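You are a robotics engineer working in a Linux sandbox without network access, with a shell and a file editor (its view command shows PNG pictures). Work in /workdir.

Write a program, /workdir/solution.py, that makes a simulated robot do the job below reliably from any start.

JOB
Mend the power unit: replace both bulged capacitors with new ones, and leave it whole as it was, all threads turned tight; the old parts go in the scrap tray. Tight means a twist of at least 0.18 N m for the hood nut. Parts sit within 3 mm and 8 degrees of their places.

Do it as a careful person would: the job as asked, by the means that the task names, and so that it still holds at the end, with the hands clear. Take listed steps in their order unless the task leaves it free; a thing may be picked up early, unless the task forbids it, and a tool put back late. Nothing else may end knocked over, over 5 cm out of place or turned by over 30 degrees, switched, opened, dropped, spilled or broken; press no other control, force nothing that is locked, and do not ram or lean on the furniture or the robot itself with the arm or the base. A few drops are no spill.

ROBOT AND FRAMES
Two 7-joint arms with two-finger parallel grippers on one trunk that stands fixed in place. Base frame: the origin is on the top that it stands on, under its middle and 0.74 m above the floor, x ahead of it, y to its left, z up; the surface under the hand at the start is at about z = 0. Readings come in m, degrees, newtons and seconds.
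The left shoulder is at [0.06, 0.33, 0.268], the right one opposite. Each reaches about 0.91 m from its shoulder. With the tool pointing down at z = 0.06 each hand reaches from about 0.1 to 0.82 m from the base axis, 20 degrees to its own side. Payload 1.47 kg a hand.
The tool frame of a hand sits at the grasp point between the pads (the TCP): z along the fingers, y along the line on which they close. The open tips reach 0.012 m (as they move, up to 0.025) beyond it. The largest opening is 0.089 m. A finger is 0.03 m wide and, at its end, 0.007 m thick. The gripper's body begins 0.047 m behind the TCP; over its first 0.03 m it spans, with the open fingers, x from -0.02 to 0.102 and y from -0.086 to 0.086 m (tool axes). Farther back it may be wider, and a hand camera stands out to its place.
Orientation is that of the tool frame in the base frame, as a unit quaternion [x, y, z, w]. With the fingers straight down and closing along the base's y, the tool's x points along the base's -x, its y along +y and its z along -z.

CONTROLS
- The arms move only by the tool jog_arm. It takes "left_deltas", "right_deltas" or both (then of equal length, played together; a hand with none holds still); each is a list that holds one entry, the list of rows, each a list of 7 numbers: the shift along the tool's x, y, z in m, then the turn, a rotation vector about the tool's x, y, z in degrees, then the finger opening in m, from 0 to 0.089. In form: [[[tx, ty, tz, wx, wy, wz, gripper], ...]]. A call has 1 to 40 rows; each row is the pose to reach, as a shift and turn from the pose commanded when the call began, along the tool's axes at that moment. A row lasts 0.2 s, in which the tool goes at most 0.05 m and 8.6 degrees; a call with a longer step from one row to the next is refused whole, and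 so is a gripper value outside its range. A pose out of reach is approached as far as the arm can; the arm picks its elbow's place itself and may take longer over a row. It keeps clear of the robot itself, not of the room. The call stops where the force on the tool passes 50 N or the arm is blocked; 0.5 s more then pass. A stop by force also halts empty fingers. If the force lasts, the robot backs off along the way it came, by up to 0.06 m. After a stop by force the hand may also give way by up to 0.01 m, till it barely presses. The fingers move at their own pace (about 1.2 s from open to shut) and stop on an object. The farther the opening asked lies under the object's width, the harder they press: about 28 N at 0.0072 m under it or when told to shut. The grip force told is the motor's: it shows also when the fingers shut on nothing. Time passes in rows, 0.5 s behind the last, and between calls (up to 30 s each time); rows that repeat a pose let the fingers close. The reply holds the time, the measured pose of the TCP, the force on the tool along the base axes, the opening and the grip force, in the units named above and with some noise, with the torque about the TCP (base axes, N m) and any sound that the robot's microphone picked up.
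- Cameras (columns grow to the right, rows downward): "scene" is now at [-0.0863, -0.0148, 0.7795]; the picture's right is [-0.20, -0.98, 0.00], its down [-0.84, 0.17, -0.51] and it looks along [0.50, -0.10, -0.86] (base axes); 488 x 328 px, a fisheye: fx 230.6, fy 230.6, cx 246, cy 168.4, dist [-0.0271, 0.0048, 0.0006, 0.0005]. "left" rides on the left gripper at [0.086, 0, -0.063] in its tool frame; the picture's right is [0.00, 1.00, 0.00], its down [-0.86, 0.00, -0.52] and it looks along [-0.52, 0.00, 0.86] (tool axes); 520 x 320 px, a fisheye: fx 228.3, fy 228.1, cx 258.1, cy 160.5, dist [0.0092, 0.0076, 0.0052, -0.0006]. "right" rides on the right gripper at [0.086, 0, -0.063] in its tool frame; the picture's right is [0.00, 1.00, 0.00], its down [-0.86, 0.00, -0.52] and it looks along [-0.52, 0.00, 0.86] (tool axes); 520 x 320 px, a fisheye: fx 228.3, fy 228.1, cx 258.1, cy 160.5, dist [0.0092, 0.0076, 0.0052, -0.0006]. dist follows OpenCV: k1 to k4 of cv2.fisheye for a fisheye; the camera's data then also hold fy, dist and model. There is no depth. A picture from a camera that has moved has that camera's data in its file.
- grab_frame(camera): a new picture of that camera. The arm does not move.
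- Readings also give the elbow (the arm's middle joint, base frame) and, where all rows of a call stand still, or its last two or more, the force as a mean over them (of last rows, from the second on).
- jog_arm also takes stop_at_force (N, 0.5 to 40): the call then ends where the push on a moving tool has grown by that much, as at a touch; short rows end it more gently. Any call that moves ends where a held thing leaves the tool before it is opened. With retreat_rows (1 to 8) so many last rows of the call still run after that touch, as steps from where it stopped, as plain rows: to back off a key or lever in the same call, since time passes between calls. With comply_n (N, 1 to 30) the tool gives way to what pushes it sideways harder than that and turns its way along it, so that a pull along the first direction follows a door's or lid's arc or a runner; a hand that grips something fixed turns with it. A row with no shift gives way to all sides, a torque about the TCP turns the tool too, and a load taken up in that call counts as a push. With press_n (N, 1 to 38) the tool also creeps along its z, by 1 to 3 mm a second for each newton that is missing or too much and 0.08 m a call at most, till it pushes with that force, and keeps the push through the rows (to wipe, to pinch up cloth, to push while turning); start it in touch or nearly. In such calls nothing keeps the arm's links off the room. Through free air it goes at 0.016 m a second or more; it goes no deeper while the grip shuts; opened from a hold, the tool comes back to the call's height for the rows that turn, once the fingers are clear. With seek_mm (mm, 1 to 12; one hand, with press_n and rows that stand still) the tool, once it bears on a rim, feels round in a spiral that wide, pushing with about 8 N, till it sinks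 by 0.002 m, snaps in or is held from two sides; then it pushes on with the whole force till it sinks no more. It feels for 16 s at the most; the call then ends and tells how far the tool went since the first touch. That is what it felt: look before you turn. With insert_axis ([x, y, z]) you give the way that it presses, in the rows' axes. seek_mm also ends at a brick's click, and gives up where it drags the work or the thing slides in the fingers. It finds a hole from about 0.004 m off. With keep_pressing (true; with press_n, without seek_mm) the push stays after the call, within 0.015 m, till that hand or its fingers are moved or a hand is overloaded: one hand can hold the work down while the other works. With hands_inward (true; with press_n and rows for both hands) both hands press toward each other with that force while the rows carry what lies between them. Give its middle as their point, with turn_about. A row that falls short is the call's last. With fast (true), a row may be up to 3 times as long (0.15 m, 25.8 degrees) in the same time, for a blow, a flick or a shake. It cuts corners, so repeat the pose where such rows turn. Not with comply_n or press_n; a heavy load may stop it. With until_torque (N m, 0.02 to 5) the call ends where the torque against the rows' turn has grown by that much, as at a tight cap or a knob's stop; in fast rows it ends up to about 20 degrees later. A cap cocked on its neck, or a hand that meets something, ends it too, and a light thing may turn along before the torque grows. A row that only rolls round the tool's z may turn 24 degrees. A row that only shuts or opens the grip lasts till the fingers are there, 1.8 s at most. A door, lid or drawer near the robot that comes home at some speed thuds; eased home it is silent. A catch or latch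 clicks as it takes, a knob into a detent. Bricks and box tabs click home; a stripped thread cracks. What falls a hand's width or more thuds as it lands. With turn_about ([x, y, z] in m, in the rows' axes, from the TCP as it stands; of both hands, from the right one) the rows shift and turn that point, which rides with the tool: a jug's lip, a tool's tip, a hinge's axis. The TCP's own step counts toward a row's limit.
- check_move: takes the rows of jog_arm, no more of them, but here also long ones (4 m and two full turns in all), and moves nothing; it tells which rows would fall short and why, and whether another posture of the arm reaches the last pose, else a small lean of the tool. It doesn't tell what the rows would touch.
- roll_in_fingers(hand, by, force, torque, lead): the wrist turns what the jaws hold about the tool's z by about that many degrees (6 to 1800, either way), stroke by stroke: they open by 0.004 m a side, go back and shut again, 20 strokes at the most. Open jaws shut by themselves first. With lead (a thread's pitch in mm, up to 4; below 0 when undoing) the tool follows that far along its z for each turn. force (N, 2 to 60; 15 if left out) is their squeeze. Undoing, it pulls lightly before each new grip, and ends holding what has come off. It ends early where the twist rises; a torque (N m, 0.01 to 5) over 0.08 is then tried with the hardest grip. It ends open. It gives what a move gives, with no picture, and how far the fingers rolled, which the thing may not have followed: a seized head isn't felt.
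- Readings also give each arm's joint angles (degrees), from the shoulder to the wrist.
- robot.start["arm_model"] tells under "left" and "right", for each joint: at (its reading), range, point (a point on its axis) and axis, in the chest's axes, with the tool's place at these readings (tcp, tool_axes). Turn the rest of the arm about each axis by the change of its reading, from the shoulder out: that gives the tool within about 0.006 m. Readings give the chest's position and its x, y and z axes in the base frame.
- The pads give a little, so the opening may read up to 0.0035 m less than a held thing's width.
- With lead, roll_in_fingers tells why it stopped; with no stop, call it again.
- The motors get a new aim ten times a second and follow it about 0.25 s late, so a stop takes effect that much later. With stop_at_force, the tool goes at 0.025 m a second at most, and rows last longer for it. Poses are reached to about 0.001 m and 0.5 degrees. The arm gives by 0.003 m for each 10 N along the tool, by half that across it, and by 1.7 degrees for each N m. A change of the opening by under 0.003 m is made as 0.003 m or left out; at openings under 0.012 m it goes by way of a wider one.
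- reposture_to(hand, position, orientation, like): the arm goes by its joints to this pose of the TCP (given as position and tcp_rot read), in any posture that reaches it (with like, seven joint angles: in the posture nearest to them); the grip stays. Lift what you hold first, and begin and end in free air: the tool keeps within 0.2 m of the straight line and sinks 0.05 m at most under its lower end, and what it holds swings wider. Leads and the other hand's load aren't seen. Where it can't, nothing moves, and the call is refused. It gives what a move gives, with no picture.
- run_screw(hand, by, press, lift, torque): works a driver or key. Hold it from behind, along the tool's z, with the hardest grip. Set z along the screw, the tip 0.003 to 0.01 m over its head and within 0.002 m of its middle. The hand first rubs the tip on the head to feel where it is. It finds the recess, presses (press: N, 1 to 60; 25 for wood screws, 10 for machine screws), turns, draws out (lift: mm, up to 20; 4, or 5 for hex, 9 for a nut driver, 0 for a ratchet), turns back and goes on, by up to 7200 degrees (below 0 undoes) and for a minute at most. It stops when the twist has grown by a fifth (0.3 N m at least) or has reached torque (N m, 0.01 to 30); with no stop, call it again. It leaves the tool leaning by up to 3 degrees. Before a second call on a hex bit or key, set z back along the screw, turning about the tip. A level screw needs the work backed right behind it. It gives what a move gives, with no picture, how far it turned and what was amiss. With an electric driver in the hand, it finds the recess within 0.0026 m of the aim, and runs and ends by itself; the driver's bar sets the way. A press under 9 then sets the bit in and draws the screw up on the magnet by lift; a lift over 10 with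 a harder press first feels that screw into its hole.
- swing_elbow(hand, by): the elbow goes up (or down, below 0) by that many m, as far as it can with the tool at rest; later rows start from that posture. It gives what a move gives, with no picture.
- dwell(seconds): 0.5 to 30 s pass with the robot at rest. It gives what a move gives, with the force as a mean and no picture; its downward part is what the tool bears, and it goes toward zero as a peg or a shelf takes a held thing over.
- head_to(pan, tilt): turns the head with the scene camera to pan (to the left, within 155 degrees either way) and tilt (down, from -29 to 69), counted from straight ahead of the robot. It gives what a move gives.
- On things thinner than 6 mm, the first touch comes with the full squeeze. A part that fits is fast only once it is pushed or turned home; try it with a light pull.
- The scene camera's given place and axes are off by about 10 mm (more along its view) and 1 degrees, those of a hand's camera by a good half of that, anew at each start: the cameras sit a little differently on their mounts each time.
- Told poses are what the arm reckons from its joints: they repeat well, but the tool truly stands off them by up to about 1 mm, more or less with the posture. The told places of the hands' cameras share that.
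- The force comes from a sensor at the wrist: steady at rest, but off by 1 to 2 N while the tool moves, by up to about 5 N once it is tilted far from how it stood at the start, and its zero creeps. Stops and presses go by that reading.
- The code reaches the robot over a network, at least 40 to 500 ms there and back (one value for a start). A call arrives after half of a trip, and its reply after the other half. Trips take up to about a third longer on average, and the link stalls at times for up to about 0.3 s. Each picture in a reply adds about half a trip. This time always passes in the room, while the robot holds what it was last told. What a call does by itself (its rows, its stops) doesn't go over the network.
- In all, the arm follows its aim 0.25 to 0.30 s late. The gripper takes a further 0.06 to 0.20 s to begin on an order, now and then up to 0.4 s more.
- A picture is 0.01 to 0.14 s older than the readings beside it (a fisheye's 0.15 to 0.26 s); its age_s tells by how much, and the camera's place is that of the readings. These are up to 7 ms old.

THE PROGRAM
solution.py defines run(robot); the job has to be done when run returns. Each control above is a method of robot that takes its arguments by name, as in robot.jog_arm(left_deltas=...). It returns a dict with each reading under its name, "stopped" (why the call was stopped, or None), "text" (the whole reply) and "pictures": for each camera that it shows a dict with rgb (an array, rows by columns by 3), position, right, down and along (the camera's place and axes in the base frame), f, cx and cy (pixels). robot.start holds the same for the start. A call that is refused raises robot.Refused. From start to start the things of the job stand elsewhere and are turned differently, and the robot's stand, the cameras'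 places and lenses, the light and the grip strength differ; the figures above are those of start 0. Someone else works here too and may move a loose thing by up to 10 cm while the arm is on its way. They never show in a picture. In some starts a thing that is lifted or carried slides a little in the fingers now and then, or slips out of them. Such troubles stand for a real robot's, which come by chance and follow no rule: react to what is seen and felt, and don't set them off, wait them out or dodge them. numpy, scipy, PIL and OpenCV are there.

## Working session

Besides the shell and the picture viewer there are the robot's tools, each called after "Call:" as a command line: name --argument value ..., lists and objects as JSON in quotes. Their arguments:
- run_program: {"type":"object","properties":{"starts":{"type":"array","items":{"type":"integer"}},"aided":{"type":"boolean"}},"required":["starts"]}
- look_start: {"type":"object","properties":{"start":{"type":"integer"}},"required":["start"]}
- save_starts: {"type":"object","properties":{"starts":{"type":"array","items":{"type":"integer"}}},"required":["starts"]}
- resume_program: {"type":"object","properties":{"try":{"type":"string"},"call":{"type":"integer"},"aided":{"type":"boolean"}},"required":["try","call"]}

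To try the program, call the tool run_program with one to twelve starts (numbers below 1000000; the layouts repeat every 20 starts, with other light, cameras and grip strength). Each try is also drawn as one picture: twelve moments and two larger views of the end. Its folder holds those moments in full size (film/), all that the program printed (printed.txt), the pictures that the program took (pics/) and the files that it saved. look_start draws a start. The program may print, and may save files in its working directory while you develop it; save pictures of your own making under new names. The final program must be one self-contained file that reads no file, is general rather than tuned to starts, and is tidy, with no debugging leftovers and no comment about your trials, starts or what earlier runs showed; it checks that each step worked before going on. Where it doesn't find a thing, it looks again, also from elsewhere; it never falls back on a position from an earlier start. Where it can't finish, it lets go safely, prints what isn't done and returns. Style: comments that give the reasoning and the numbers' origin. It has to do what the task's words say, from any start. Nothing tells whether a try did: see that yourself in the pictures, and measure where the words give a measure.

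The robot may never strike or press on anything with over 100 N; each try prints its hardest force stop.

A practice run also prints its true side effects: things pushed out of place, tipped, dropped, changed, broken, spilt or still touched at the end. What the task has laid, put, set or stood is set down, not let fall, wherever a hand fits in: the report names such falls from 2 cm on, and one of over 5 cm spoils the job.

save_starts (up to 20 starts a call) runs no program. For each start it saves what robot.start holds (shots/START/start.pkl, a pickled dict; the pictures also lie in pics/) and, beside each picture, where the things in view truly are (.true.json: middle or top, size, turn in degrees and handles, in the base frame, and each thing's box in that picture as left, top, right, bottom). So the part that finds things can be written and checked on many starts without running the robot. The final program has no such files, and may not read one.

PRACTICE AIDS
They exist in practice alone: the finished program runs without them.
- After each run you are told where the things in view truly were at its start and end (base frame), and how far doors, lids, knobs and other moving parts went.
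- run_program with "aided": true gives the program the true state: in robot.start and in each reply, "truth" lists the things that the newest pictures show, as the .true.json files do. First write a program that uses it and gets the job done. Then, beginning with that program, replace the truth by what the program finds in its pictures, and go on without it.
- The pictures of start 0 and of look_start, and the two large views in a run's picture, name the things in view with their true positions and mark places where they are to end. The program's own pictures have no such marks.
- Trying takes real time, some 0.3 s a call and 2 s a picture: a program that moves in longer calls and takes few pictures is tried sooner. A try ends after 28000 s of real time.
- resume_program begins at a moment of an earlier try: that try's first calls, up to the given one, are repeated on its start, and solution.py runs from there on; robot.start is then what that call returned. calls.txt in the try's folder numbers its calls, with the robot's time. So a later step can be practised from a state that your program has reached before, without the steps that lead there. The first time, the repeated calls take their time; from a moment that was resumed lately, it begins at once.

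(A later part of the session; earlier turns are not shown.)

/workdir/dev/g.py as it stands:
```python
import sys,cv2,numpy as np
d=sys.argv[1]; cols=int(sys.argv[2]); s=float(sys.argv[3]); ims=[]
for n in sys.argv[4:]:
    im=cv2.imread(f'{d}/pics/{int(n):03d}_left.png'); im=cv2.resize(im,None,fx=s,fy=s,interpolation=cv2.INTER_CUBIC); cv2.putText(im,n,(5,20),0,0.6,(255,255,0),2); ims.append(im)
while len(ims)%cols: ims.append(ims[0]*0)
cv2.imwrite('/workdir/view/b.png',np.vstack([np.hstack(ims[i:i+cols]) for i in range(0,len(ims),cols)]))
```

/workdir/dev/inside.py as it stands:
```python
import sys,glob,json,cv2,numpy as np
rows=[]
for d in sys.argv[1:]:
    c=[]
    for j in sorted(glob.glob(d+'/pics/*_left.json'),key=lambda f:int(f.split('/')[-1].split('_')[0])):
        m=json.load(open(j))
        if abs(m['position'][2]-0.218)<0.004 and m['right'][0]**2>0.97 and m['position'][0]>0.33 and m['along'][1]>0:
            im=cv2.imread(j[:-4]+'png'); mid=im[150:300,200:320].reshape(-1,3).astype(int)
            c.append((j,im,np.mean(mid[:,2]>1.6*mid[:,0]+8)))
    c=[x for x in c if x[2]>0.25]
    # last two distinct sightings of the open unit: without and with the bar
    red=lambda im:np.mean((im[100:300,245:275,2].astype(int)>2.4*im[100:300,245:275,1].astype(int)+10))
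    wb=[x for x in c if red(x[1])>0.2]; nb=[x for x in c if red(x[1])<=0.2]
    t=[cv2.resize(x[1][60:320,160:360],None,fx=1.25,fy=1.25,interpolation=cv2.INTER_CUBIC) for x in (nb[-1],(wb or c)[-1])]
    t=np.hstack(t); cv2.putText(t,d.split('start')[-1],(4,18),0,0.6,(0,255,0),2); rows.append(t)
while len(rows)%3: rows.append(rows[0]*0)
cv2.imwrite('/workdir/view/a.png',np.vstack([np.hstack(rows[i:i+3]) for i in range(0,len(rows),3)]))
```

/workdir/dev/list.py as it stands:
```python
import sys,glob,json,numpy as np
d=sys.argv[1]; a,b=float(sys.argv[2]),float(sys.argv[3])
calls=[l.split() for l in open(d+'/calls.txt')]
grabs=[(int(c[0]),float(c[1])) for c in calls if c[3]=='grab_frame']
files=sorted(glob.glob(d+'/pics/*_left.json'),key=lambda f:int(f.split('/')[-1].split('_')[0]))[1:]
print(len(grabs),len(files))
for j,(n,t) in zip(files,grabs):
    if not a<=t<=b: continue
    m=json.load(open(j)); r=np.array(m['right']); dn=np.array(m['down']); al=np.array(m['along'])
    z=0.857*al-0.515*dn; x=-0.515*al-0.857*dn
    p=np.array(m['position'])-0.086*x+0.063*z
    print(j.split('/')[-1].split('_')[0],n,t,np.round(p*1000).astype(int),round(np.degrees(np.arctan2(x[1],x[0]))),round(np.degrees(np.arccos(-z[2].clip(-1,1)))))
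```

Call:
run_program --starts '[224,225,226,227,228,229,230,231,232,233,240,241]'

```text
start 224: the program ran to its end; ended at 975 s after 460 calls; force stops 0; side effects: none; picture: runs/041_start224/film.png
truly, at the start (base frame, m): vented hood middle [0.399, 0.1, 0.062], turned -90.0 degrees; capacitor middle [0.251, -0.112, 0.02], turned 134.0 degrees; capacitor middle [0.355, -0.181, 0.021], turned 127.0 degrees; hood nut middle [0.399, 0.198, 0.083], turned -90.0 degrees; hood nut middle [0.399, 0.002, 0.083], turned -90.0 degrees; scrap top [0.434, -0.135, 0.012], turned -90.0 degrees; scrap tray middle [0.434, -0.135, 0.02], turned -90.0 degrees; power unit middle [0.399, 0.1, 0.05], turned -90.0 degrees; power job board middle [0.474, 0.1, 0.012], turned -90.0 degrees; power unit leaflet middle [0.635, 0.1, 0.141], turned -90.0 degrees
truly, at the end (base frame, m): vented hood middle [0.4, 0.1, 0.062], turned -90.0 degrees; hood nut middle [0.399, 0.198, 0.083], turned 40.0 degrees; hood nut middle [0.399, 0.002, 0.083], turned 59.0 degrees; bulged capacitor middle [0.422, -0.162, 0.024], turned 88.0 degrees; bulged capacitor middle [0.441, -0.106, 0.024], turned 89.0 degrees; scrap top [0.434, -0.135, 0.012], turned -90.0 degrees; power unit middle [0.399, 0.1, 0.05], turned -90.0 degrees; power job board middle [0.474, 0.1, 0.012], turned -90.0 degrees; scrap tray middle [0.434, -0.135, 0.02], turned -90.0 degrees; power unit leaflet middle [0.635, 0.1, 0.141], turned -90.0 degrees; pocket torch middle [0.085, -0.585, 0.048], turned -86.0 degrees; screen cloth middle [0.293, -0.686, 0.02], its own corners [[0.177, -0.641, 0.001], [0.224, -0.76, 0.001], [0.358, -0.703, 0.001], [0.304, -0.585, 0.001]], 20% lying open; valve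 carton middle [0.015, -0.585, 0.038], turned -86.0 degrees; caddy leaflet middle [0.529, -0.55, 0.133], turned -90.0 degrees
Done: both capacitors are replaced, the old ones are in the tray and the nuts are tight.

start 225: the program ran to its end; ended at 884 s after 409 calls; force stops 0; side effects: none; picture: runs/041_start225/film.png
truly, at the start (base frame, m): vented hood middle [0.349, 0.15, 0.062], turned -90.0 degrees; capacitor middle [0.216, -0.093, 0.02], turned 45.0 degrees; capacitor middle [0.269, -0.11, 0.041], turned -90.0 degrees; hood nut middle [0.349, 0.248, 0.083], turned -90.0 degrees; hood nut middle [0.349, 0.052, 0.083], turned -90.0 degrees; scrap top [0.361, -0.146, 0.012], turned -178.0 degrees; power unit leaflet middle [0.585, 0.15, 0.141], turned -90.0 degrees; power unit middle [0.349, 0.15, 0.05], turned -90.0 degrees; power job board middle [0.424, 0.15, 0.012], turned -90.0 degrees; scrap tray middle [0.361, -0.146, 0.02], turned -178.0 degrees
truly, at the end (base frame, m): vented hood middle [0.349, 0.151, 0.062], turned -90.0 degrees; hood nut middle [0.348, 0.248, 0.083], turned 21.0 degrees; hood nut middle [0.349, 0.052, 0.083], turned 62.0 degrees; bulged capacitor middle [0.329, -0.135, 0.024], turned -174.0 degrees; bulged capacitor middle [0.388, -0.141, 0.024], turned -178.0 degrees; scrap top [0.361, -0.146, 0.012], turned -178.0 degrees; power unit middle [0.349, 0.15, 0.05], turned -90.0 degrees; power job board middle [0.424, 0.15, 0.012], turned -90.0 degrees; power unit leaflet middle [0.585, 0.15, 0.141], turned -90.0 degrees; scrap tray middle [0.361, -0.146, 0.02], turned -178.0 degrees; screen cloth middle [0.243, -0.636, 0.02], its own corners [[0.127, -0.591, 0.001], [0.174, -0.71, 0.001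], [0.308, -0.653, 0.001], [0.255, -0.535, 0.001]], 20% lying open; pocket torch middle [0.035, -0.535, 0.048], turned -86.0 degrees; caddy leaflet middle [0.479, -0.5, 0.133], turned -90.0 degrees; valve carton middle [-0.035, -0.535, 0.038], turned -86.0 degrees
put back: the part slipped out of the fingers
Done: both capacitors are replaced, the old ones are in the tray and the nuts are tight.

start 226: the program ran to its end; ended at 1173 s after 497 calls; force stops 0; side effects: none; picture: runs/041_start226/film.png
truly, at the start (base frame, m): vented hood middle [0.349, 0.2, 0.062], turned -90.0 degrees; capacitor middle [0.21, -0.038, 0.02], turned 162.0 degrees; capacitor middle [0.319, -0.052, 0.02], turned 22.0 degrees; hood nut middle [0.349, 0.298, 0.083], turned -90.0 degrees; hood nut middle [0.349, 0.102, 0.083], turned -90.0 degrees; scrap top [0.384, -0.035, 0.012], turned -90.0 degrees; scrap tray middle [0.384, -0.035, 0.02], turned -90.0 degrees; power unit leaflet middle [0.585, 0.2, 0.141], turned -90.0 degrees; power unit middle [0.349, 0.2, 0.05], turned -90.0 degrees; power job board middle [0.424, 0.2, 0.012], turned -90.0 degrees
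truly, at the end (base frame, m): vented hood middle [0.35, 0.2, 0.062], turned -89.0 degrees; hood nut middle [0.348, 0.298, 0.083], turned -62.0 degrees; hood nut middle [0.35, 0.102, 0.083], turned 57.0 degrees; bulged capacitor middle [0.372, -0.061, 0.024], turned 89.0 degrees; bulged capacitor middle [0.379, -0.004, 0.024], turned 87.0 degrees; scrap top [0.384, -0.035, 0.012], turned -90.0 degrees; power unit middle [0.349, 0.2, 0.05], turned -90.0 degrees; power job board middle [0.424, 0.2, 0.012], turned -90.0 degrees; scrap tray middle [0.384, -0.035, 0.02], turned -90.0 degrees; power unit leaflet middle [0.585, 0.2, 0.141], turned -90.0 degrees; screen cloth middle [0.243, -0.586, 0.02], its own corners [[0.127, -0.541, 0.001], [0.174, -0.66, 0.001], [0.308, -0.603, 0.001], [0.254, -0.485, 0.001]], 20% lying open; pocket torch middle [0.035, -0.485, 0.048], turned -86.0 degrees; valve carton middle [-0.035, -0.485, 0.038], turned -86.0 degrees; caddy leaflet middle [0.479, -0.45, 0.133], turned -90.0 degrees
Done: both capacitors are replaced, the old ones are in the tray and the nuts are tight.

start 227: the program ran to its end; ended at 918 s after 436 calls; force stops 0; side effects: none; picture: runs/041_start227/film.png
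truly, at the start (base frame, m): vented hood middle [0.399, 0.1, 0.062], turned -90.0 degrees; capacitor middle [0.271, -0.136, 0.02], turned -20.0 degrees; capacitor middle [0.321, -0.182, 0.041], turned -105.0 degrees; hood nut middle [0.399, 0.198, 0.083], turned -90.0 degrees; hood nut middle [0.399, 0.002, 0.083], turned -90.0 degrees; scrap top [0.422, -0.155, 0.012], turned 174.0 degrees; power unit leaflet middle [0.635, 0.1, 0.141], turned -90.0 degrees; power unit middle [0.399, 0.1, 0.05], turned -90.0 degrees; power job board middle [0.474, 0.1, 0.012], turned -90.0 degrees; scrap tray middle [0.422, -0.155, 0.02], turned 174.0 degrees
truly, at the end (base frame, m): vented hood middle [0.4, 0.1, 0.062], turned -90.0 degrees; hood nut middle [0.399, 0.198, 0.083], turned 47.0 degrees; hood nut middle [0.399, 0.002, 0.083], turned 65.0 degrees; bulged capacitor middle [0.45, -0.145, 0.024], turned 175.0 degrees; bulged capacitor middle [0.397, -0.15, 0.024], turned -11.0 degrees; scrap top [0.422, -0.155, 0.012], turned 174.0 degrees; power unit middle [0.399, 0.1, 0.05], turned -90.0 degrees; power job board middle [0.474, 0.1, 0.012], turned -90.0 degrees; power unit leaflet middle [0.635, 0.1, 0.141], turned -90.0 degrees; scrap tray middle [0.422, -0.155, 0.02], turned 174.0 degrees; pocket torch middle [0.085, -0.585, 0.048], turned -86.0 degrees; screen cloth middle [0.293, -0.686, 0.02], its own corners [[0.177, -0.641, 0.001], [0.224, -0.76, 0.001], [0.358, -0.703, 0.001], [0.304, -0.585, 0.001]], 20% lying open; valve carton middle [0.015, -0.585, 0.038], turned -86.0 degrees; caddy leaflet middle [0.529, -0.55, 0.133], turned -90.0 degrees
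put back: the part slipped out of the fingers
Done: both capacitors are replaced, the old ones are in the tray and the nuts are tight.

start 228: the program ran to its end; ended at 1009 s after 437 calls; force stops 0; side effects: none; picture: runs/041_start228/film.png
truly, at the start (base frame, m): vented hood middle [0.349, 0.15, 0.062], turned -90.0 degrees; capacitor middle [0.195, 0.076, 0.02], turned -119.0 degrees; capacitor middle [0.279, -0.21, 0.02], turned 146.0 degrees; hood nut middle [0.349, 0.248, 0.083], turned -90.0 degrees; hood nut middle [0.349, 0.052, 0.083], turned -90.0 degrees; scrap top [0.375, -0.102, 0.012], turned -26.0 degrees; scrap tray middle [0.375, -0.102, 0.02], turned -26.0 degrees; power unit middle [0.349, 0.15, 0.05], turned -90.0 degrees; power unit leaflet middle [0.585, 0.15, 0.141], turned -90.0 degrees; power job board middle [0.424, 0.15, 0.012], turned -90.0 degrees
truly, at the end (base frame, m): vented hood middle [0.349, 0.151, 0.062], turned -90.0 degrees; hood nut middle [0.349, 0.248, 0.083], turned -69.0 degrees; hood nut middle [0.349, 0.052, 0.083], turned 59.0 degrees; bulged capacitor middle [0.409, -0.105, 0.024], turned -27.0 degrees; bulged capacitor middle [0.349, -0.091, 0.024], turned -28.0 degrees; scrap top [0.375, -0.102, 0.012], turned -26.0 degrees; power unit middle [0.349, 0.15, 0.05], turned -90.0 degrees; power job board middle [0.424, 0.15, 0.012], turned -90.0 degrees; power unit leaflet middle [0.585, 0.15, 0.141], turned -90.0 degrees; scrap tray middle [0.375, -0.102, 0.02], turned -26.0 degrees; screen cloth middle [0.243, -0.636, 0.02], its own corners [[0.127, -0.591, 0.001], [0.174, -0.71, 0.001], [0.308, -0.653, 0.001], [0.254, -0.535, 0.001]], 20% lying open; pocket torch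 middle [0.035, -0.535, 0.048], turned -86.0 degrees; caddy leaflet middle [0.479, -0.5, 0.133], turned -90.0 degrees; valve carton middle [-0.035, -0.535, 0.038], turned -86.0 degrees
Done: both capacitors are replaced, the old ones are in the tray and the nuts are tight.

start 229: the program ran to its end; ended at 877 s after 392 calls; force stops 0; side effects: none; picture: runs/041_start229/film.png
truly, at the start (base frame, m): vented hood middle [0.349, 0.1, 0.062], turned -90.0 degrees; capacitor middle [0.179, -0.098, 0.02], turned -95.0 degrees; capacitor middle [0.269, -0.16, 0.041], turned -90.0 degrees; hood nut middle [0.349, 0.198, 0.083], turned -90.0 degrees; hood nut middle [0.349, 0.002, 0.083], turned -90.0 degrees; scrap top [0.374, -0.172, 0.012], turned -23.0 degrees; power unit leaflet middle [0.585, 0.1, 0.141], turned -90.0 degrees; power unit middle [0.349, 0.1, 0.05], turned -90.0 degrees; scrap tray middle [0.374, -0.172, 0.02], turned -23.0 degrees; power job board middle [0.424, 0.1, 0.012], turned -90.0 degrees
truly, at the end (base frame, m): vented hood middle [0.349, 0.101, 0.062], turned -90.0 degrees; hood nut middle [0.349, 0.198, 0.083], turned -70.0 degrees; hood nut middle [0.349, 0.002, 0.083], turned -32.0 degrees; bulged capacitor middle [0.408, -0.173, 0.024], turned -25.0 degrees; bulged capacitor middle [0.35, -0.16, 0.024], turned -25.0 degrees; scrap top [0.374, -0.172, 0.012], turned -23.0 degrees; power unit middle [0.349, 0.1, 0.05], turned -90.0 degrees; power job board middle [0.424, 0.1, 0.012], turned -90.0 degrees; power unit leaflet middle [0.585, 0.1, 0.141], turned -90.0 degrees; scrap tray middle [0.374, -0.172, 0.02], turned -23.0 degrees; screen cloth middle [0.243, -0.686, 0.02], its own corners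 [[0.127, -0.641, 0.001], [0.174, -0.76, 0.001], [0.308, -0.703, 0.001], [0.254, -0.585, 0.001]], 20% lying open; pocket torch middle [0.035, -0.585, 0.048], turned -86.0 degrees; caddy leaflet middle [0.479, -0.55, 0.133], turned -90.0 degrees; valve carton middle [-0.035, -0.585, 0.038], turned -86.0 degrees
Done: both capacitors are replaced, the old ones are in the tray and the nuts are tight.

start 230: the program ran to its end; ended at 784 s after 380 calls; force stops 0; side effects: none; picture: runs/041_start230/film.png
truly, at the start (base frame, m): vented hood middle [0.399, 0.1, 0.062], turned -90.0 degrees; capacitor middle [0.266, -0.068, 0.02], turned -110.0 degrees; capacitor middle [0.319, -0.16, 0.041], turned -90.0 degrees; hood nut middle [0.399, 0.198, 0.083], turned -90.0 degrees; hood nut middle [0.399, 0.002, 0.083], turned -90.0 degrees; scrap top [0.434, -0.135, 0.012], turned -90.0 degrees; power unit middle [0.399, 0.1, 0.05], turned -90.0 degrees; power unit leaflet middle [0.635, 0.1, 0.141], turned -90.0 degrees; power job board middle [0.474, 0.1, 0.012], turned -90.0 degrees; scrap tray middle [0.434, -0.135, 0.02], turned -90.0 degrees
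truly, at the end (base frame, m): vented hood middle [0.398, 0.101, 0.062], turned -90.0 degrees; hood nut middle [0.397, 0.199, 0.083], turned 42.0 degrees; hood nut middle [0.399, 0.003, 0.083], turned 61.0 degrees; bulged capacitor middle [0.421, -0.162, 0.024], turned 89.0 degrees; bulged capacitor middle [0.43, -0.104, 0.024], turned 89.0 degrees; scrap top [0.434, -0.135, 0.012], turned -90.0 degrees; power unit middle [0.398, 0.101, 0.05], turned -90.0 degrees; power job board middle [0.474, 0.1, 0.012], turned -90.0 degrees; scrap tray middle [0.434, -0.135, 0.02], turned -90.0 degrees; power unit leaflet middle [0.635, 0.1, 0.141], turned -90.0 degrees; pocket torch middle [0.085, -0.585, 0.048], turned -86.0 degrees; screen cloth middle [0.293, -0.686, 0.02], its own corners [[0.177, -0.641, 0.001], [0.224, -0.76, 0.001], [0.358, -0.703, 0.001], [0.304, -0.585, 0.001]], 20% lying open; valve carton middle [0.015, -0.585, 0.038], turned -86.0 degrees; caddy leaflet middle [0.529, -0.55, 0.133], turned -90.0 degrees
Done: both capacitors are replaced, the old ones are in the tray and the nuts are tight.

start 231: the program ran to its end; ended at 1226 s after 538 calls; force stops 0; side effects: none; picture: runs/041_start231/film.png
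truly, at the start (base frame, m): vented hood middle [0.399, 0.1, 0.062], turned -90.0 degrees; capacitor middle [0.267, 0.104, 0.02], turned 158.0 degrees; capacitor middle [0.363, -0.245, 0.02], turned 63.0 degrees; hood nut middle [0.399, 0.198, 0.083], turned -90.0 degrees; hood nut middle [0.399, 0.002, 0.083], turned -90.0 degrees; scrap top [0.434, -0.135, 0.012], turned -90.0 degrees; scrap tray middle [0.434, -0.135, 0.02], turned -90.0 degrees; power unit middle [0.399, 0.1, 0.05], turned -90.0 degrees; power job board middle [0.474, 0.1, 0.012], turned -90.0 degrees; power unit leaflet middle [0.635, 0.1, 0.141], turned -90.0 degrees
truly, at the end (base frame, m): vented hood middle [0.4, 0.1, 0.062], turned -90.0 degrees; hood nut middle [0.399, 0.198, 0.083], turned 46.0 degrees; hood nut middle [0.399, 0.002, 0.083], turned 59.0 degrees; bulged capacitor middle [0.42, -0.162, 0.024], turned 88.0 degrees; bulged capacitor middle [0.432, -0.104, 0.024], turned 86.0 degrees; scrap top [0.434, -0.135, 0.012], turned -90.0 degrees; power unit middle [0.399, 0.1, 0.05], turned -90.0 degrees; power job board middle [0.474, 0.1, 0.012], turned -90.0 degrees; scrap tray middle [0.434, -0.135, 0.02], turned -90.0 degrees; power unit leaflet middle [0.635, 0.1, 0.141], turned -90.0 degrees; pocket torch middle [0.085, -0.585, 0.048], turned -86.0 degrees; screen cloth middle [0.293, -0.686, 0.02], its own corners [[0.177, -0.641, 0.001], [0.224, -0.76, 0.001], [0.358, -0.703, 0.001], [0.305, -0.585, 0.001]], 20% lying open; valve carton middle [0.015, -0.585, 0.038], turned -86.0 degrees; caddy leaflet middle [0.529, -0.55, 0.133], turned -90.0 degrees
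Done: both capacitors are replaced, the old ones are in the tray and the nuts are tight.

start 232: the program ran to its end; ended at 871 s after 418 calls; force stops 0; side effects: none; picture: runs/041_start232/film.png
truly, at the start (base frame, m): vented hood middle [0.349, 0.15, 0.062], turned -90.0 degrees; capacitor middle [0.211, 0.068, 0.02], turned -158.0 degrees; capacitor middle [0.269, -0.11, 0.041], turned -90.0 degrees; hood nut middle [0.349, 0.248, 0.083], turned -90.0 degrees; hood nut middle [0.349, 0.052, 0.083], turned -90.0 degrees; scrap top [0.384, -0.085, 0.012], turned -90.0 degrees; power unit middle [0.349, 0.15, 0.05], turned -90.0 degrees; power unit leaflet middle [0.585, 0.15, 0.141], turned -90.0 degrees; power job board middle [0.424, 0.15, 0.012], turned -90.0 degrees; scrap tray middle [0.384, -0.085, 0.02], turned -90.0 degrees
truly, at the end (base frame, m): vented hood middle [0.35, 0.151, 0.062], turned -90.0 degrees; hood nut middle [0.349, 0.249, 0.083], turned -69.0 degrees; hood nut middle [0.349, 0.053, 0.083], turned 57.0 degrees; bulged capacitor middle [0.372, -0.117, 0.024], turned -89.0 degrees; bulged capacitor middle [0.378, -0.063, 0.024], turned -83.0 degrees; scrap top [0.384, -0.085, 0.012], turned -90.0 degrees; power unit middle [0.349, 0.151, 0.05], turned -90.0 degrees; power job board middle [0.424, 0.15, 0.012], turned -90.0 degrees; scrap tray middle [0.384, -0.085, 0.02], turned -90.0 degrees; power unit leaflet middle [0.585, 0.15, 0.141], turned -90.0 degrees; screen cloth middle [0.243, -0.636, 0.02], its own corners [[0.127, -0.591, 0.001], [0.174, -0.71, 0.001], [0.308, -0.653, 0.001], [0.255, -0.535, 0.001]], 20% lying open; pocket torch middle [0.035, -0.535, 0.048], turned -86.0 degrees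; caddy leaflet middle [0.479, -0.5, 0.133], turned -90.0 degrees; valve carton middle [-0.035, -0.535, 0.038], turned -86.0 degrees
Done: both capacitors are replaced, the old ones are in the tray and the nuts are tight.

start 233: the program ran to its end; ended at 962 s after 455 calls; force stops 0; side effects: none; picture: runs/041_start233/film.png
truly, at the start (base frame, m): vented hood middle [0.399, 0.1, 0.062], turned -90.0 degrees; capacitor middle [0.231, -0.034, 0.02], turned 22.0 degrees; capacitor middle [0.339, -0.237, 0.02], turned 91.0 degrees; hood nut middle [0.399, 0.198, 0.083], turned -90.0 degrees; hood nut middle [0.399, 0.002, 0.083], turned -90.0 degrees; scrap top [0.434, -0.135, 0.012], turned -90.0 degrees; scrap tray middle [0.434, -0.135, 0.02], turned -90.0 degrees; power unit middle [0.399, 0.1, 0.05], turned -90.0 degrees; power unit leaflet middle [0.635, 0.1, 0.141], turned -90.0 degrees; power job board middle [0.474, 0.1, 0.012], turned -90.0 degrees; caddy leaflet middle [0.529, -0.55, 0.133], turned -90.0 degrees
truly, at the end (base frame, m): vented hood middle [0.4, 0.1, 0.062], turned -90.0 degrees; hood nut middle [0.399, 0.198, 0.083], turned 41.0 degrees; hood nut middle [0.399, 0.002, 0.083], turned 59.0 degrees; bulged capacitor middle [0.422, -0.162, 0.024], turned 88.0 degrees; bulged capacitor middle [0.431, -0.105, 0.024], turned 89.0 degrees; scrap top [0.434, -0.135, 0.012], turned -90.0 degrees; power unit middle [0.399, 0.1, 0.05], turned -90.0 degrees; power job board middle [0.474, 0.1, 0.012], turned -90.0 degrees; scrap tray middle [0.434, -0.135, 0.02], turned -90.0 degrees; power unit leaflet middle [0.635, 0.1, 0.141], turned -90.0 degrees; pocket torch middle [0.085, -0.585, 0.048], turned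 -86.0 degrees; screen cloth middle [0.293, -0.686, 0.02], its own corners [[0.177, -0.641, 0.001], [0.224, -0.76, 0.001], [0.358, -0.703, 0.001], [0.304, -0.585, 0.001]], 20% lying open; valve carton middle [0.015, -0.585, 0.038], turned -86.0 degrees; caddy leaflet middle [0.529, -0.55, 0.133], turned -90.0 degrees
install cap: the fingers closed on 0.000 m instead of 0.025 m
Done: both capacitors are replaced, the old ones are in the tray and the nuts are tight.

start 240: the program ran to its end; ended at 837 s after 395 calls; force stops 0; side effects: none; picture: runs/041_start240/film.png
truly, at the start (base frame, m): vented hood middle [0.399, 0.1, 0.062], turned -90.0 degrees; capacitor middle [0.278, -0.143, 0.02], turned 4.0 degrees; capacitor middle [0.319, -0.16, 0.041], turned -90.0 degrees; hood nut middle [0.399, 0.198, 0.083], turned -90.0 degrees; hood nut middle [0.399, 0.002, 0.083], turned -90.0 degrees; scrap top [0.405, -0.168, 0.012], turned 96.0 degrees; power unit middle [0.399, 0.1, 0.05], turned -90.0 degrees; power job board middle [0.474, 0.1, 0.012], turned -90.0 degrees; power unit leaflet middle [0.635, 0.1, 0.141], turned -90.0 degrees; scrap tray middle [0.405, -0.168, 0.02], turned 96.0 degrees
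truly, at the end (base frame, m): vented hood middle [0.398, 0.102, 0.062], turned -89.0 degrees; hood nut middle [0.397, 0.199, 0.083], turned 49.0 degrees; hood nut middle [0.399, 0.003, 0.083], turned 60.0 degrees; bulged capacitor middle [0.395, -0.199, 0.024], turned -83.0 degrees; bulged capacitor middle [0.4, -0.142, 0.024], turned -79.0 degrees; scrap top [0.405, -0.168, 0.012], turned 96.0 degrees; power unit middle [0.398, 0.101, 0.05], turned -89.0 degrees; power job board middle [0.474, 0.1, 0.012], turned -90.0 degrees; power unit leaflet middle [0.635, 0.1, 0.141], turned -90.0 degrees; scrap tray middle [0.405, -0.168, 0.02], turned 96.0 degrees; pocket torch middle [0.085, -0.585, 0.048], turned -86.0 degrees; screen cloth middle [0.293, -0.686, 0.02], its own corners [[0.177, -0.641, 0.001], [0.224, -0.76, 0.001], [0.358, -0.703, 0.001], [0.304, -0.585, 0.001]], 20% lying open; valve carton middle [0.015, -0.585, 0.038], turned -86.0 degrees; caddy leaflet middle [0.529, -0.55, 0.133], turned -90.0 degrees
Done: both capacitors are replaced, the old ones are in the tray and the nuts are tight.

start 241: the program ran to its end; ended at 328 s after 176 calls; force stops 0; side effects: none; picture: runs/041_start241/film.png
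truly, at the start (base frame, m): vented hood middle [0.399, 0.05, 0.062], turned -90.0 degrees; capacitor middle [0.269, -0.13, 0.02], turned -45.0 degrees; capacitor middle [0.319, -0.21, 0.041], turned -90.0 degrees; hood nut middle [0.399, 0.148, 0.083], turned -90.0 degrees; hood nut middle [0.399, -0.048, 0.083], turned -90.0 degrees; scrap top [0.397, -0.24, 0.012], turned -95.0 degrees; scrap tray middle [0.397, -0.24, 0.02], turned -95.0 degrees; power unit middle [0.399, 0.05, 0.05], turned -90.0 degrees; power unit leaflet middle [0.635, 0.05, 0.141], turned -90.0 degrees; power job board middle [0.474, 0.05, 0.012], turned -90.0 degrees
truly, at the end (base frame, m): vented hood middle [0.399, 0.05, 0.062], turned -90.0 degrees; capacitor middle [0.269, -0.13, 0.02], turned -45.0 degrees; capacitor middle [0.319, -0.21, 0.041], turned -90.0 degrees; hood nut middle [0.373, 0.205, 0.021], turned -125.0 degrees; hood nut middle [0.399, -0.048, 0.083], turned -90.0 degrees; scrap top [0.397, -0.24, 0.012], turned -95.0 degrees; power unit middle [0.399, 0.05, 0.05], turned -90.0 degrees; power job board middle [0.474, 0.05, 0.012], turned -90.0 degrees; power unit leaflet middle [0.635, 0.05, 0.141], turned -90.0 degrees; pocket torch middle [0.085, -0.635, 0.048], turned -86.0 degrees; valve carton middle [0.015, -0.635, 0.038], turned -86.0 degrees; screen cloth middle [0.293, -0.736, 0.02], its own corners [[0.177, -0.691, 0.001], [0.224, -0.81, 0.001], [0.358, -0.753, 0.001], [0.304, -0.635, 0.001]], 20% lying open; caddy leaflet middle [0.529, -0.6, 0.133], turned -90.0 degrees
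take off: the part slipped out of the fingers
take off: the fingers met something on the way down
take off: the fingers met something on the way down
take off: the fingers met something on the way down
take off: the fingers met something on the way down
take off: the fingers met something on the way down
take off: the fingers met something on the way down
take off: the fingers met something on the way down
Stopped: the fingers met something on the way down.  Not done: take the left nut off, take the right nut off, take the hood off, take the clamp bar off, tell the bulged capacitors, scrap bulged capacitor 1, scrap bulged capacitor 2, fit new capacitor 1, fit new capacitor 2, put the clamp bar back, put the hood back, put the left nut back, put the right nut back, tighten the left nut, tighten the right nut, withdraw the hand.
```

```bash
cd /workdir; python3 dev/list.py runs/041_start241 45 330; cat runs/041_start241/calls.txt | sed -n 14,75p | tr '\n' ';' | sed 's/ s / /g; s/jog_arm/j/g; s/grab_frame/G/g'; python3 dev/inside.py $(ls -d runs/041_* | grep -v 241)
```

```text
60 60
050 34 103.3 [380 261 135] -90 1
052 36 104.9 [380 244 173] -90 1
054 38 108.1 [379 246 135] -90 1
057 40 110.3 [344 368 220] -90 1
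059 42 112.4 [378 246 135] -90 1
061 44 115.2 [323 195 135] -33 1
064 46 117.0 [361 254 135] -33 1
068 49 126.0 [375 203  75] -33 1
076 56 135.3 [378 245 135] -90 1
078 58 138.1 [323 195 134] -33 1
081 60 139.9 [361 254 134] -33 1
083 62 147.1 [344 368 220] -90 1
086 64 149.3 [379 245 135] -90 1
088 66 152.1 [323 195 135] -33 1
090 68 153.8 [361 255 135] -33 1
094 71 158.5 [384 202  74] -33 1
102 78 167.8 [380 246 135] -90 1
104 80 170.6 [323 196 135] -33 1
106 82 172.3 [361 254 134] -33 1
109 84 179.7 [344 369 219] -90 1
111 86 181.8 [379 245 135] -90 1
114 89 187.7 [381 200  74] -35 1
121 95 195.6 [380 245 134] -90 1
123 97 198.4 [323 196 134] -33 1
126 99 200.1 [361 255 134] -33 1
128 101 208.1 [344 368 219] -90 1
130 103 210.2 [379 245 133] -90 1
133 105 213.0 [320 197 134] -33 1
135 107 214.8 [359 255 134] -33 1
139 110 224.5 [376 208  75] -33 1
146 117 234.1 [379 245 135] -90 1
149 119 236.9 [324 196 134] -33 1
151 121 238.7 [361 255 134] -33 1
153 123 246.8 [343 368 219] -90 1
155 125 249.0 [379 245 134] -90 1
158 127 251.8 [323 196 134] -33 1
160 129 253.5 [361 255 134] -33 1
163 132 262.7 [372 200  75] -33 1
170 138 270.7 [379 245 135] -90 1
172 140 273.5 [323 199 135] -35 1
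174 142 275.3 [363 256 134] -35 1
177 144 282.7 [343 369 219] -90 1
179 146 284.9 [379 245 134] -90 1
181 148 287.7 [322 199 134] -35 1
183 150 289.4 [361 256 134] -35 1
186 153 294.1 [391 199  75] -35 1
194 160 303.1 [380 245 134] -90 1
196 162 305.4 [344 369 219] -90 1
198 164 307.5 [378 246 134] -90 1
200 166 310.3 [323 197 134] -34 1
202 168 312.0 [361 255 134] -34 1
206 171 321.4 [379 195  75] -34 1
14 32.1 j;15 32.3 G;16 34.7 j;17 34.9 G;18 36.0 j;19 37.1 j;20 38.8 j;21 43.9 j;22 51.0 j;23 57.9 j;24 64.8 j;25 71.7 j;26 78.8 j;27 85.9 j;28 92.8 j;29 94.3 j;30 95.3 j;31 97.8 j;32 98.9 j;33 103.2 j;34 103.3 G;35 104.8 j;36 104.9 G;37 107.9 j;38 108.1 G;39 110.1 j;40 110.3 G;41 112.3 j;42 112.4 G;43 115.0 j;44 115.2 G;45 116.8 j;46 117.0 G;47 122.8 j;48 125.9 j;49 126.0 G;50 127.8 j;51 128.8 j;52 129.9 j;53 131.4 j;54 132.7 j;55 135.2 j;56 135.3 G;57 138.0 j;58 138.1 G;59 139.7 j;60 139.9 G;61 147.0 j;62 147.1 G;63 149.1 j;64 149.3 G;65 151.9 j;66 152.1 G;67 153.6 j;68 153.8 G;69 155.2 j;70 158.3 j;71 158.5 G;72 160.2 j;73 161.3 j;74 162.3 j;75 163.9 j;
```

View /workdir/view/a.png

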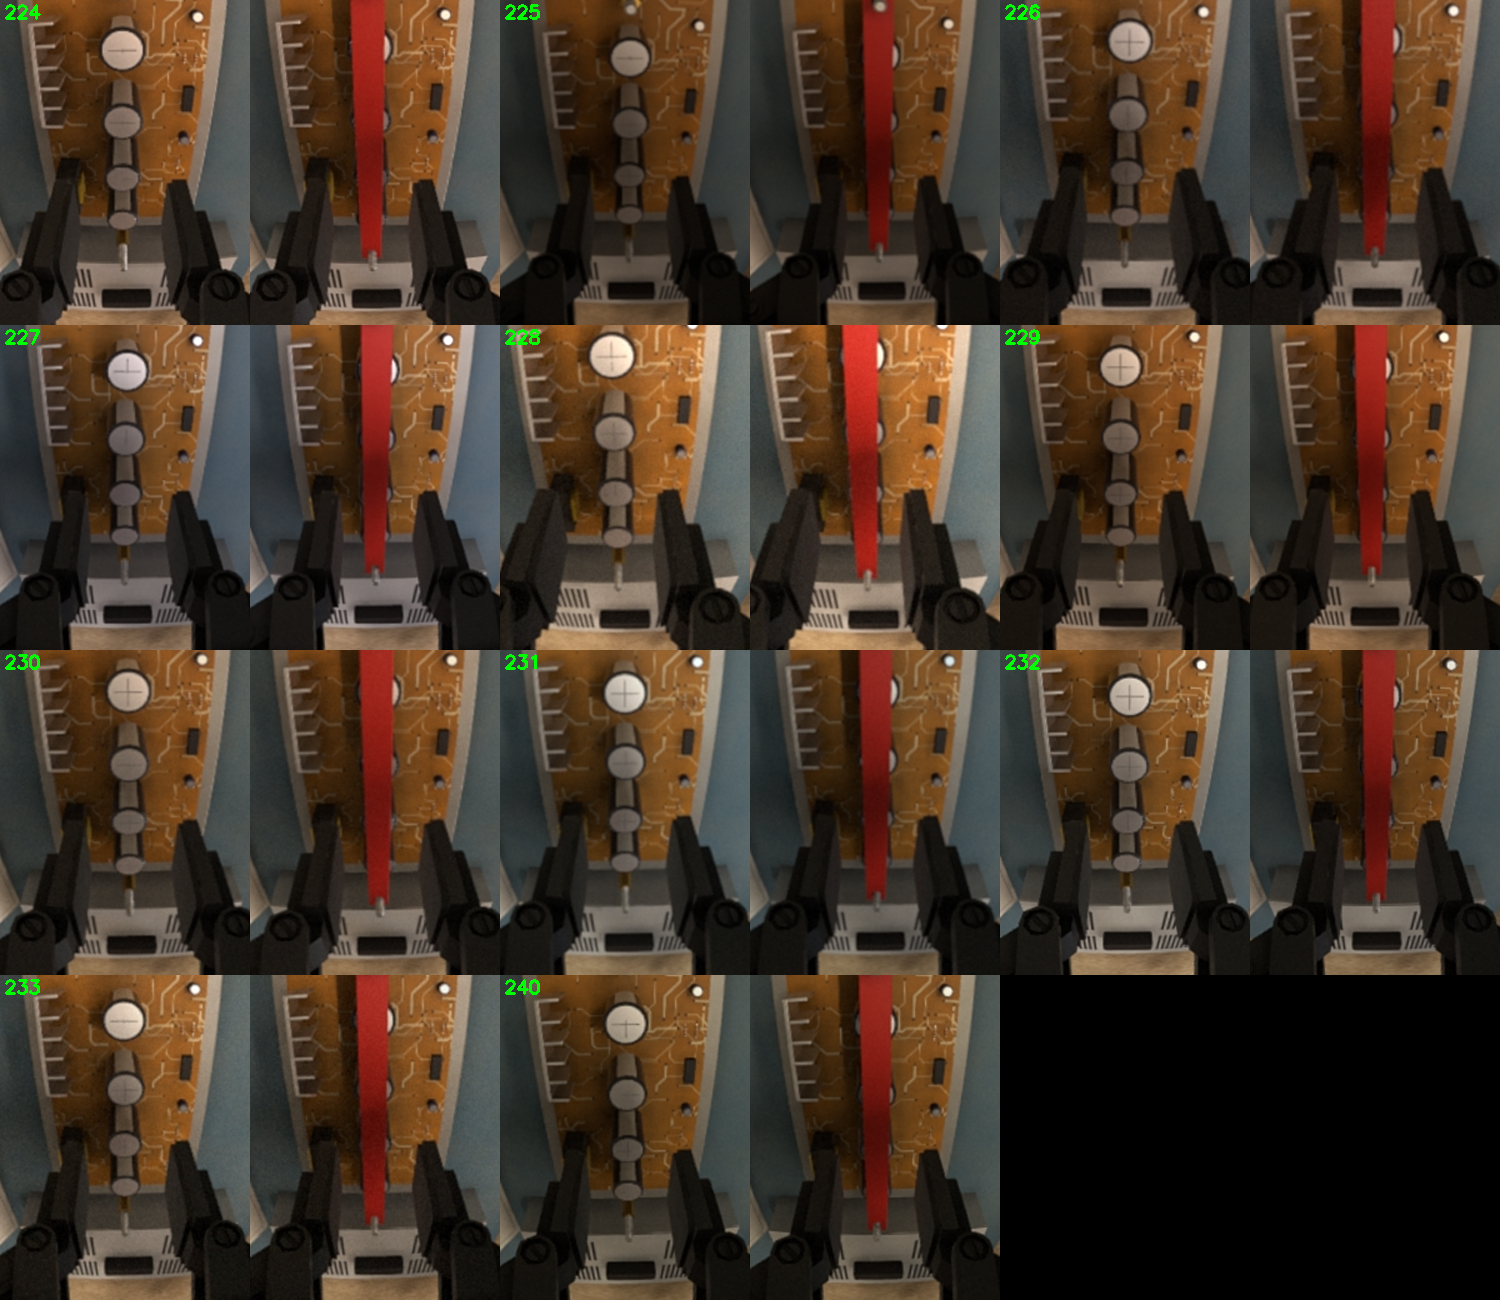

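```bash
cd /workdir; python3 dev/g.py runs/041_start241 2 1.5 59 61 68 94 114 186; sed -n 1,135p src/s4_hand.py
```

```text
# ---------------------------------------------------------------------------- room for the hand

# Something in the way, as an upright block: its level pose (with the height of its top) and its
# half size, to which a radius may be added all round.
Block = namedtuple('Block', 'top half_x half_y radius', defaults=(0.0,))

# What stands on the circuit board: x, y and height of the top, then the size of its block.
FIXTURES = [(0.0455, -0.045, 0.051, 0.0075, 0.035),                     # heat sink
            (0.043, 0.055, 0.051, 0.008, 0.020), (0.042, 0.054, 0.044, 0.012, 0.014),       # transformer
            (-0.046, 0.010, 0.038, 0, 0, 0.004), (-0.046, -0.080, 0.038, 0, 0, 0.004),      # small parts
            (-0.046, -0.022, 0.030, 0.004, 0.010), *[(0, y, STUD_Z, 0, 0, 0.005) for y in STUDS]]
CAP_BODY = np.vstack([circle(CAP_R, z, count=16) for z in (-CAP_H / 2, 0, CAP_H / 2)])
CAP_HULL = np.vstack([CAP_BODY, circle(0.005, -CAP_H / 2 - PIN_H, count=6)])


@lru_cache(maxsize=None)
def gripper_points(opening):
    """Points on the fingers, between them and on the gripper's body, in the tool frame."""
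    points = []
    for up in (0, 0.005, 0.010, 0.015, 0.025, 0.035, 0.045, 0.06):     # above the fingertips
        points += [[x, y, REACH_OF_TIPS - up] for x in (-0.015, -0.011, -0.007, 0, 0.007, 0.011, 0.015)
                   for y in np.linspace(-1, 1, 15) * (opening / 2 + finger_thickness(up, x))]
    wide = 0.0415 + opening / 2                                         # 0.086 when fully open
    points += [[x, y, -0.047] for x in np.linspace(-0.02, 0.102, 14) for y in np.linspace(-wide, wide, 14)]
    # Further back: the camera on one side, the motor's round housing on the other.
    points += [[x, y, z] for x in (0.11, -0.04) for y in np.linspace(-0.04, 0.04, 9) for z in (-0.077, -0.11, -0.15)]
    return np.array(points)


def clearance(points, blocks):
    """The least distance of the points from the blocks; below zero if one is inside."""
    least = np.inf
    for block in blocks:
        local = block.top.local(points)
        out = np.abs(local[:, :2]) - [block.half_x, block.half_y]
        beside = np.hypot(*np.maximum(out, 0).T) + np.minimum(out.max(1), 0) - block.radius
        least = min(least, np.maximum(beside, local[:, 2]).min())
    return least


def over(point, blocks, margin):
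    return bool(clearance(np.array([at_height(point, 0)]), blocks) < margin)


def cap_block(cap):
    """A capacitor with its pins, standing or lying."""
    middle = cap([0, 0, -PIN_H / 2])
    top = cap.p[2] + abs(cap.R[2, 2]) * CAP_H / 2 + cap.slant * CAP_R
    return Block(level(middle, top, heading(cap.R[:, 2])), max(CAP_R, cap.slant * (CAP_H + PIN_H) / 2), CAP_R)


def tray_blocks(tray):
    return [Block(tray @ Pose([side * 0.046, 0, 0]), 0.002, 0.065) for side in (-1, 1)] + \
           [Block(tray @ Pose([0, side * 0.063, 0]), 0.048, 0.002) for side in (-1, 1)]


def unit_blocks(unit, sockets):
    """The open unit: its base first, then what stands on it, with capacitors in those sockets."""
    sizes = [(0, 0, BOARD_Z - 0.002, 0.069, 0.122), *FIXTURES, *[(0, y, BOARD_Z + CAP_H, 0, 0, CAP_R) for y in sockets]]
    return [Block(unit @ Pose(size[:3]), *size[3:]) for size in sizes]


def hood_blocks(hood):
    return [Block(hood, 0.063, 0.114), Block(hood @ Pose([0, 0, HANDLE_H]), 0.008, 0.035)]


def bar_blocks(bar):
    return [Block(bar, 0.008, 0.107)]


def nut_blocks(nut):
    return [Block(Pose(nut.p + [0, 0, NUT_R * nut.slant]), 0, 0, NUT_R)]


def holder_blocks(holder):
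    return [Block(holder, 0.018, 0.053)]


def mat_block(site):
    return Block(site @ Pose([0, 0, MAT_Z]), MAT_FRONT, MAT_SIDE)


def leaflet_blocks(site):
    """It leans back by 34 degrees: three steps."""
    return [Block(site @ Pose([LEAFLET_X + back + 0.1, 0, top]), 0.1, 0.2)
            for back, top in ((0, 0.07), (0.045, 0.14), (0.09, 0.28))]


def stance_for(held, point, yaw, lean=None):
    """The stance at that yaw which has a held part's origin at point; without a lean, upright."""
    if lean is None:
        lean = np.degrees(np.arctan2(held.R[0, 2], -held.R[2, 2]))
        lean = lean if abs(lean) > 0.7 else 0.0
    return Stance(point - tool_pose(Stance(np.zeros(3), yaw, lean))(held.p), yaw, lean)


def yaw_in_hand(held):
    """By how much the upright part's yaw exceeds the tool's."""
    return (tool_pose(stance_for(held, np.zeros(3), 0.0)) @ held).yaw


def hovering(stance, cap):
    """The stance with the fingertips 10 mm higher than the capacitor."""
    return stance._replace(p=at_height(stance.p, cap_block(cap).top.p[2] + 0.010 + REACH_OF_TIPS))


def resting_height(cap):
    """Of a capacitor's middle over its lowest point."""
    return -(CAP_HULL @ cap.R[2]).min()


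# Openings for a capacitor's 25 mm, with the hand's offset to one side: the more play the better.
CAP_OPENINGS = ((0.037, 0), (0.034, 0.0025), (0.034, -0.0025), (0.029, 0))


def side_grasps(cap, yaw, lean, shifts):
    """(stance, opening) pairs that take a lying capacitor across its body, the roomiest first.

    The lowest corner of the fingertips stays 1.5 mm above what the capacitor lies on."""
    tool = tool_pose(Stance(np.zeros(3), yaw, lean)).R
    floor = cap.p[2] - CAP_R * cap.slant - abs(cap.R[2, 2]) * CAP_H / 2
    lowest = floor + 0.0015 - REACH_OF_TIPS * tool[2, 2] + 0.015 * abs(tool[2, 0])
    for opening, aside in CAP_OPENINGS:
        for shift in shifts:
            middle = cap([0, 0, shift]) + aside * tool[:, 1]
            depth = max((middle[2] - lowest) / tool[2, 2], 0.013)
            yield Stance(middle - depth * tool[:, 2], yaw, lean), opening


def any_grasps(cap, square):
    """The like for a capacitor in any pose, even by one end or somewhat off the square yaw.

    The pads must cover 12 mm of its length; the more they do and the squarer, the better."""
    rings = cap(np.array([circle(CAP_R, z, count=16) for z in np.linspace(-CAP_H / 2, CAP_H / 2, 21)]))
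    holds = []
```

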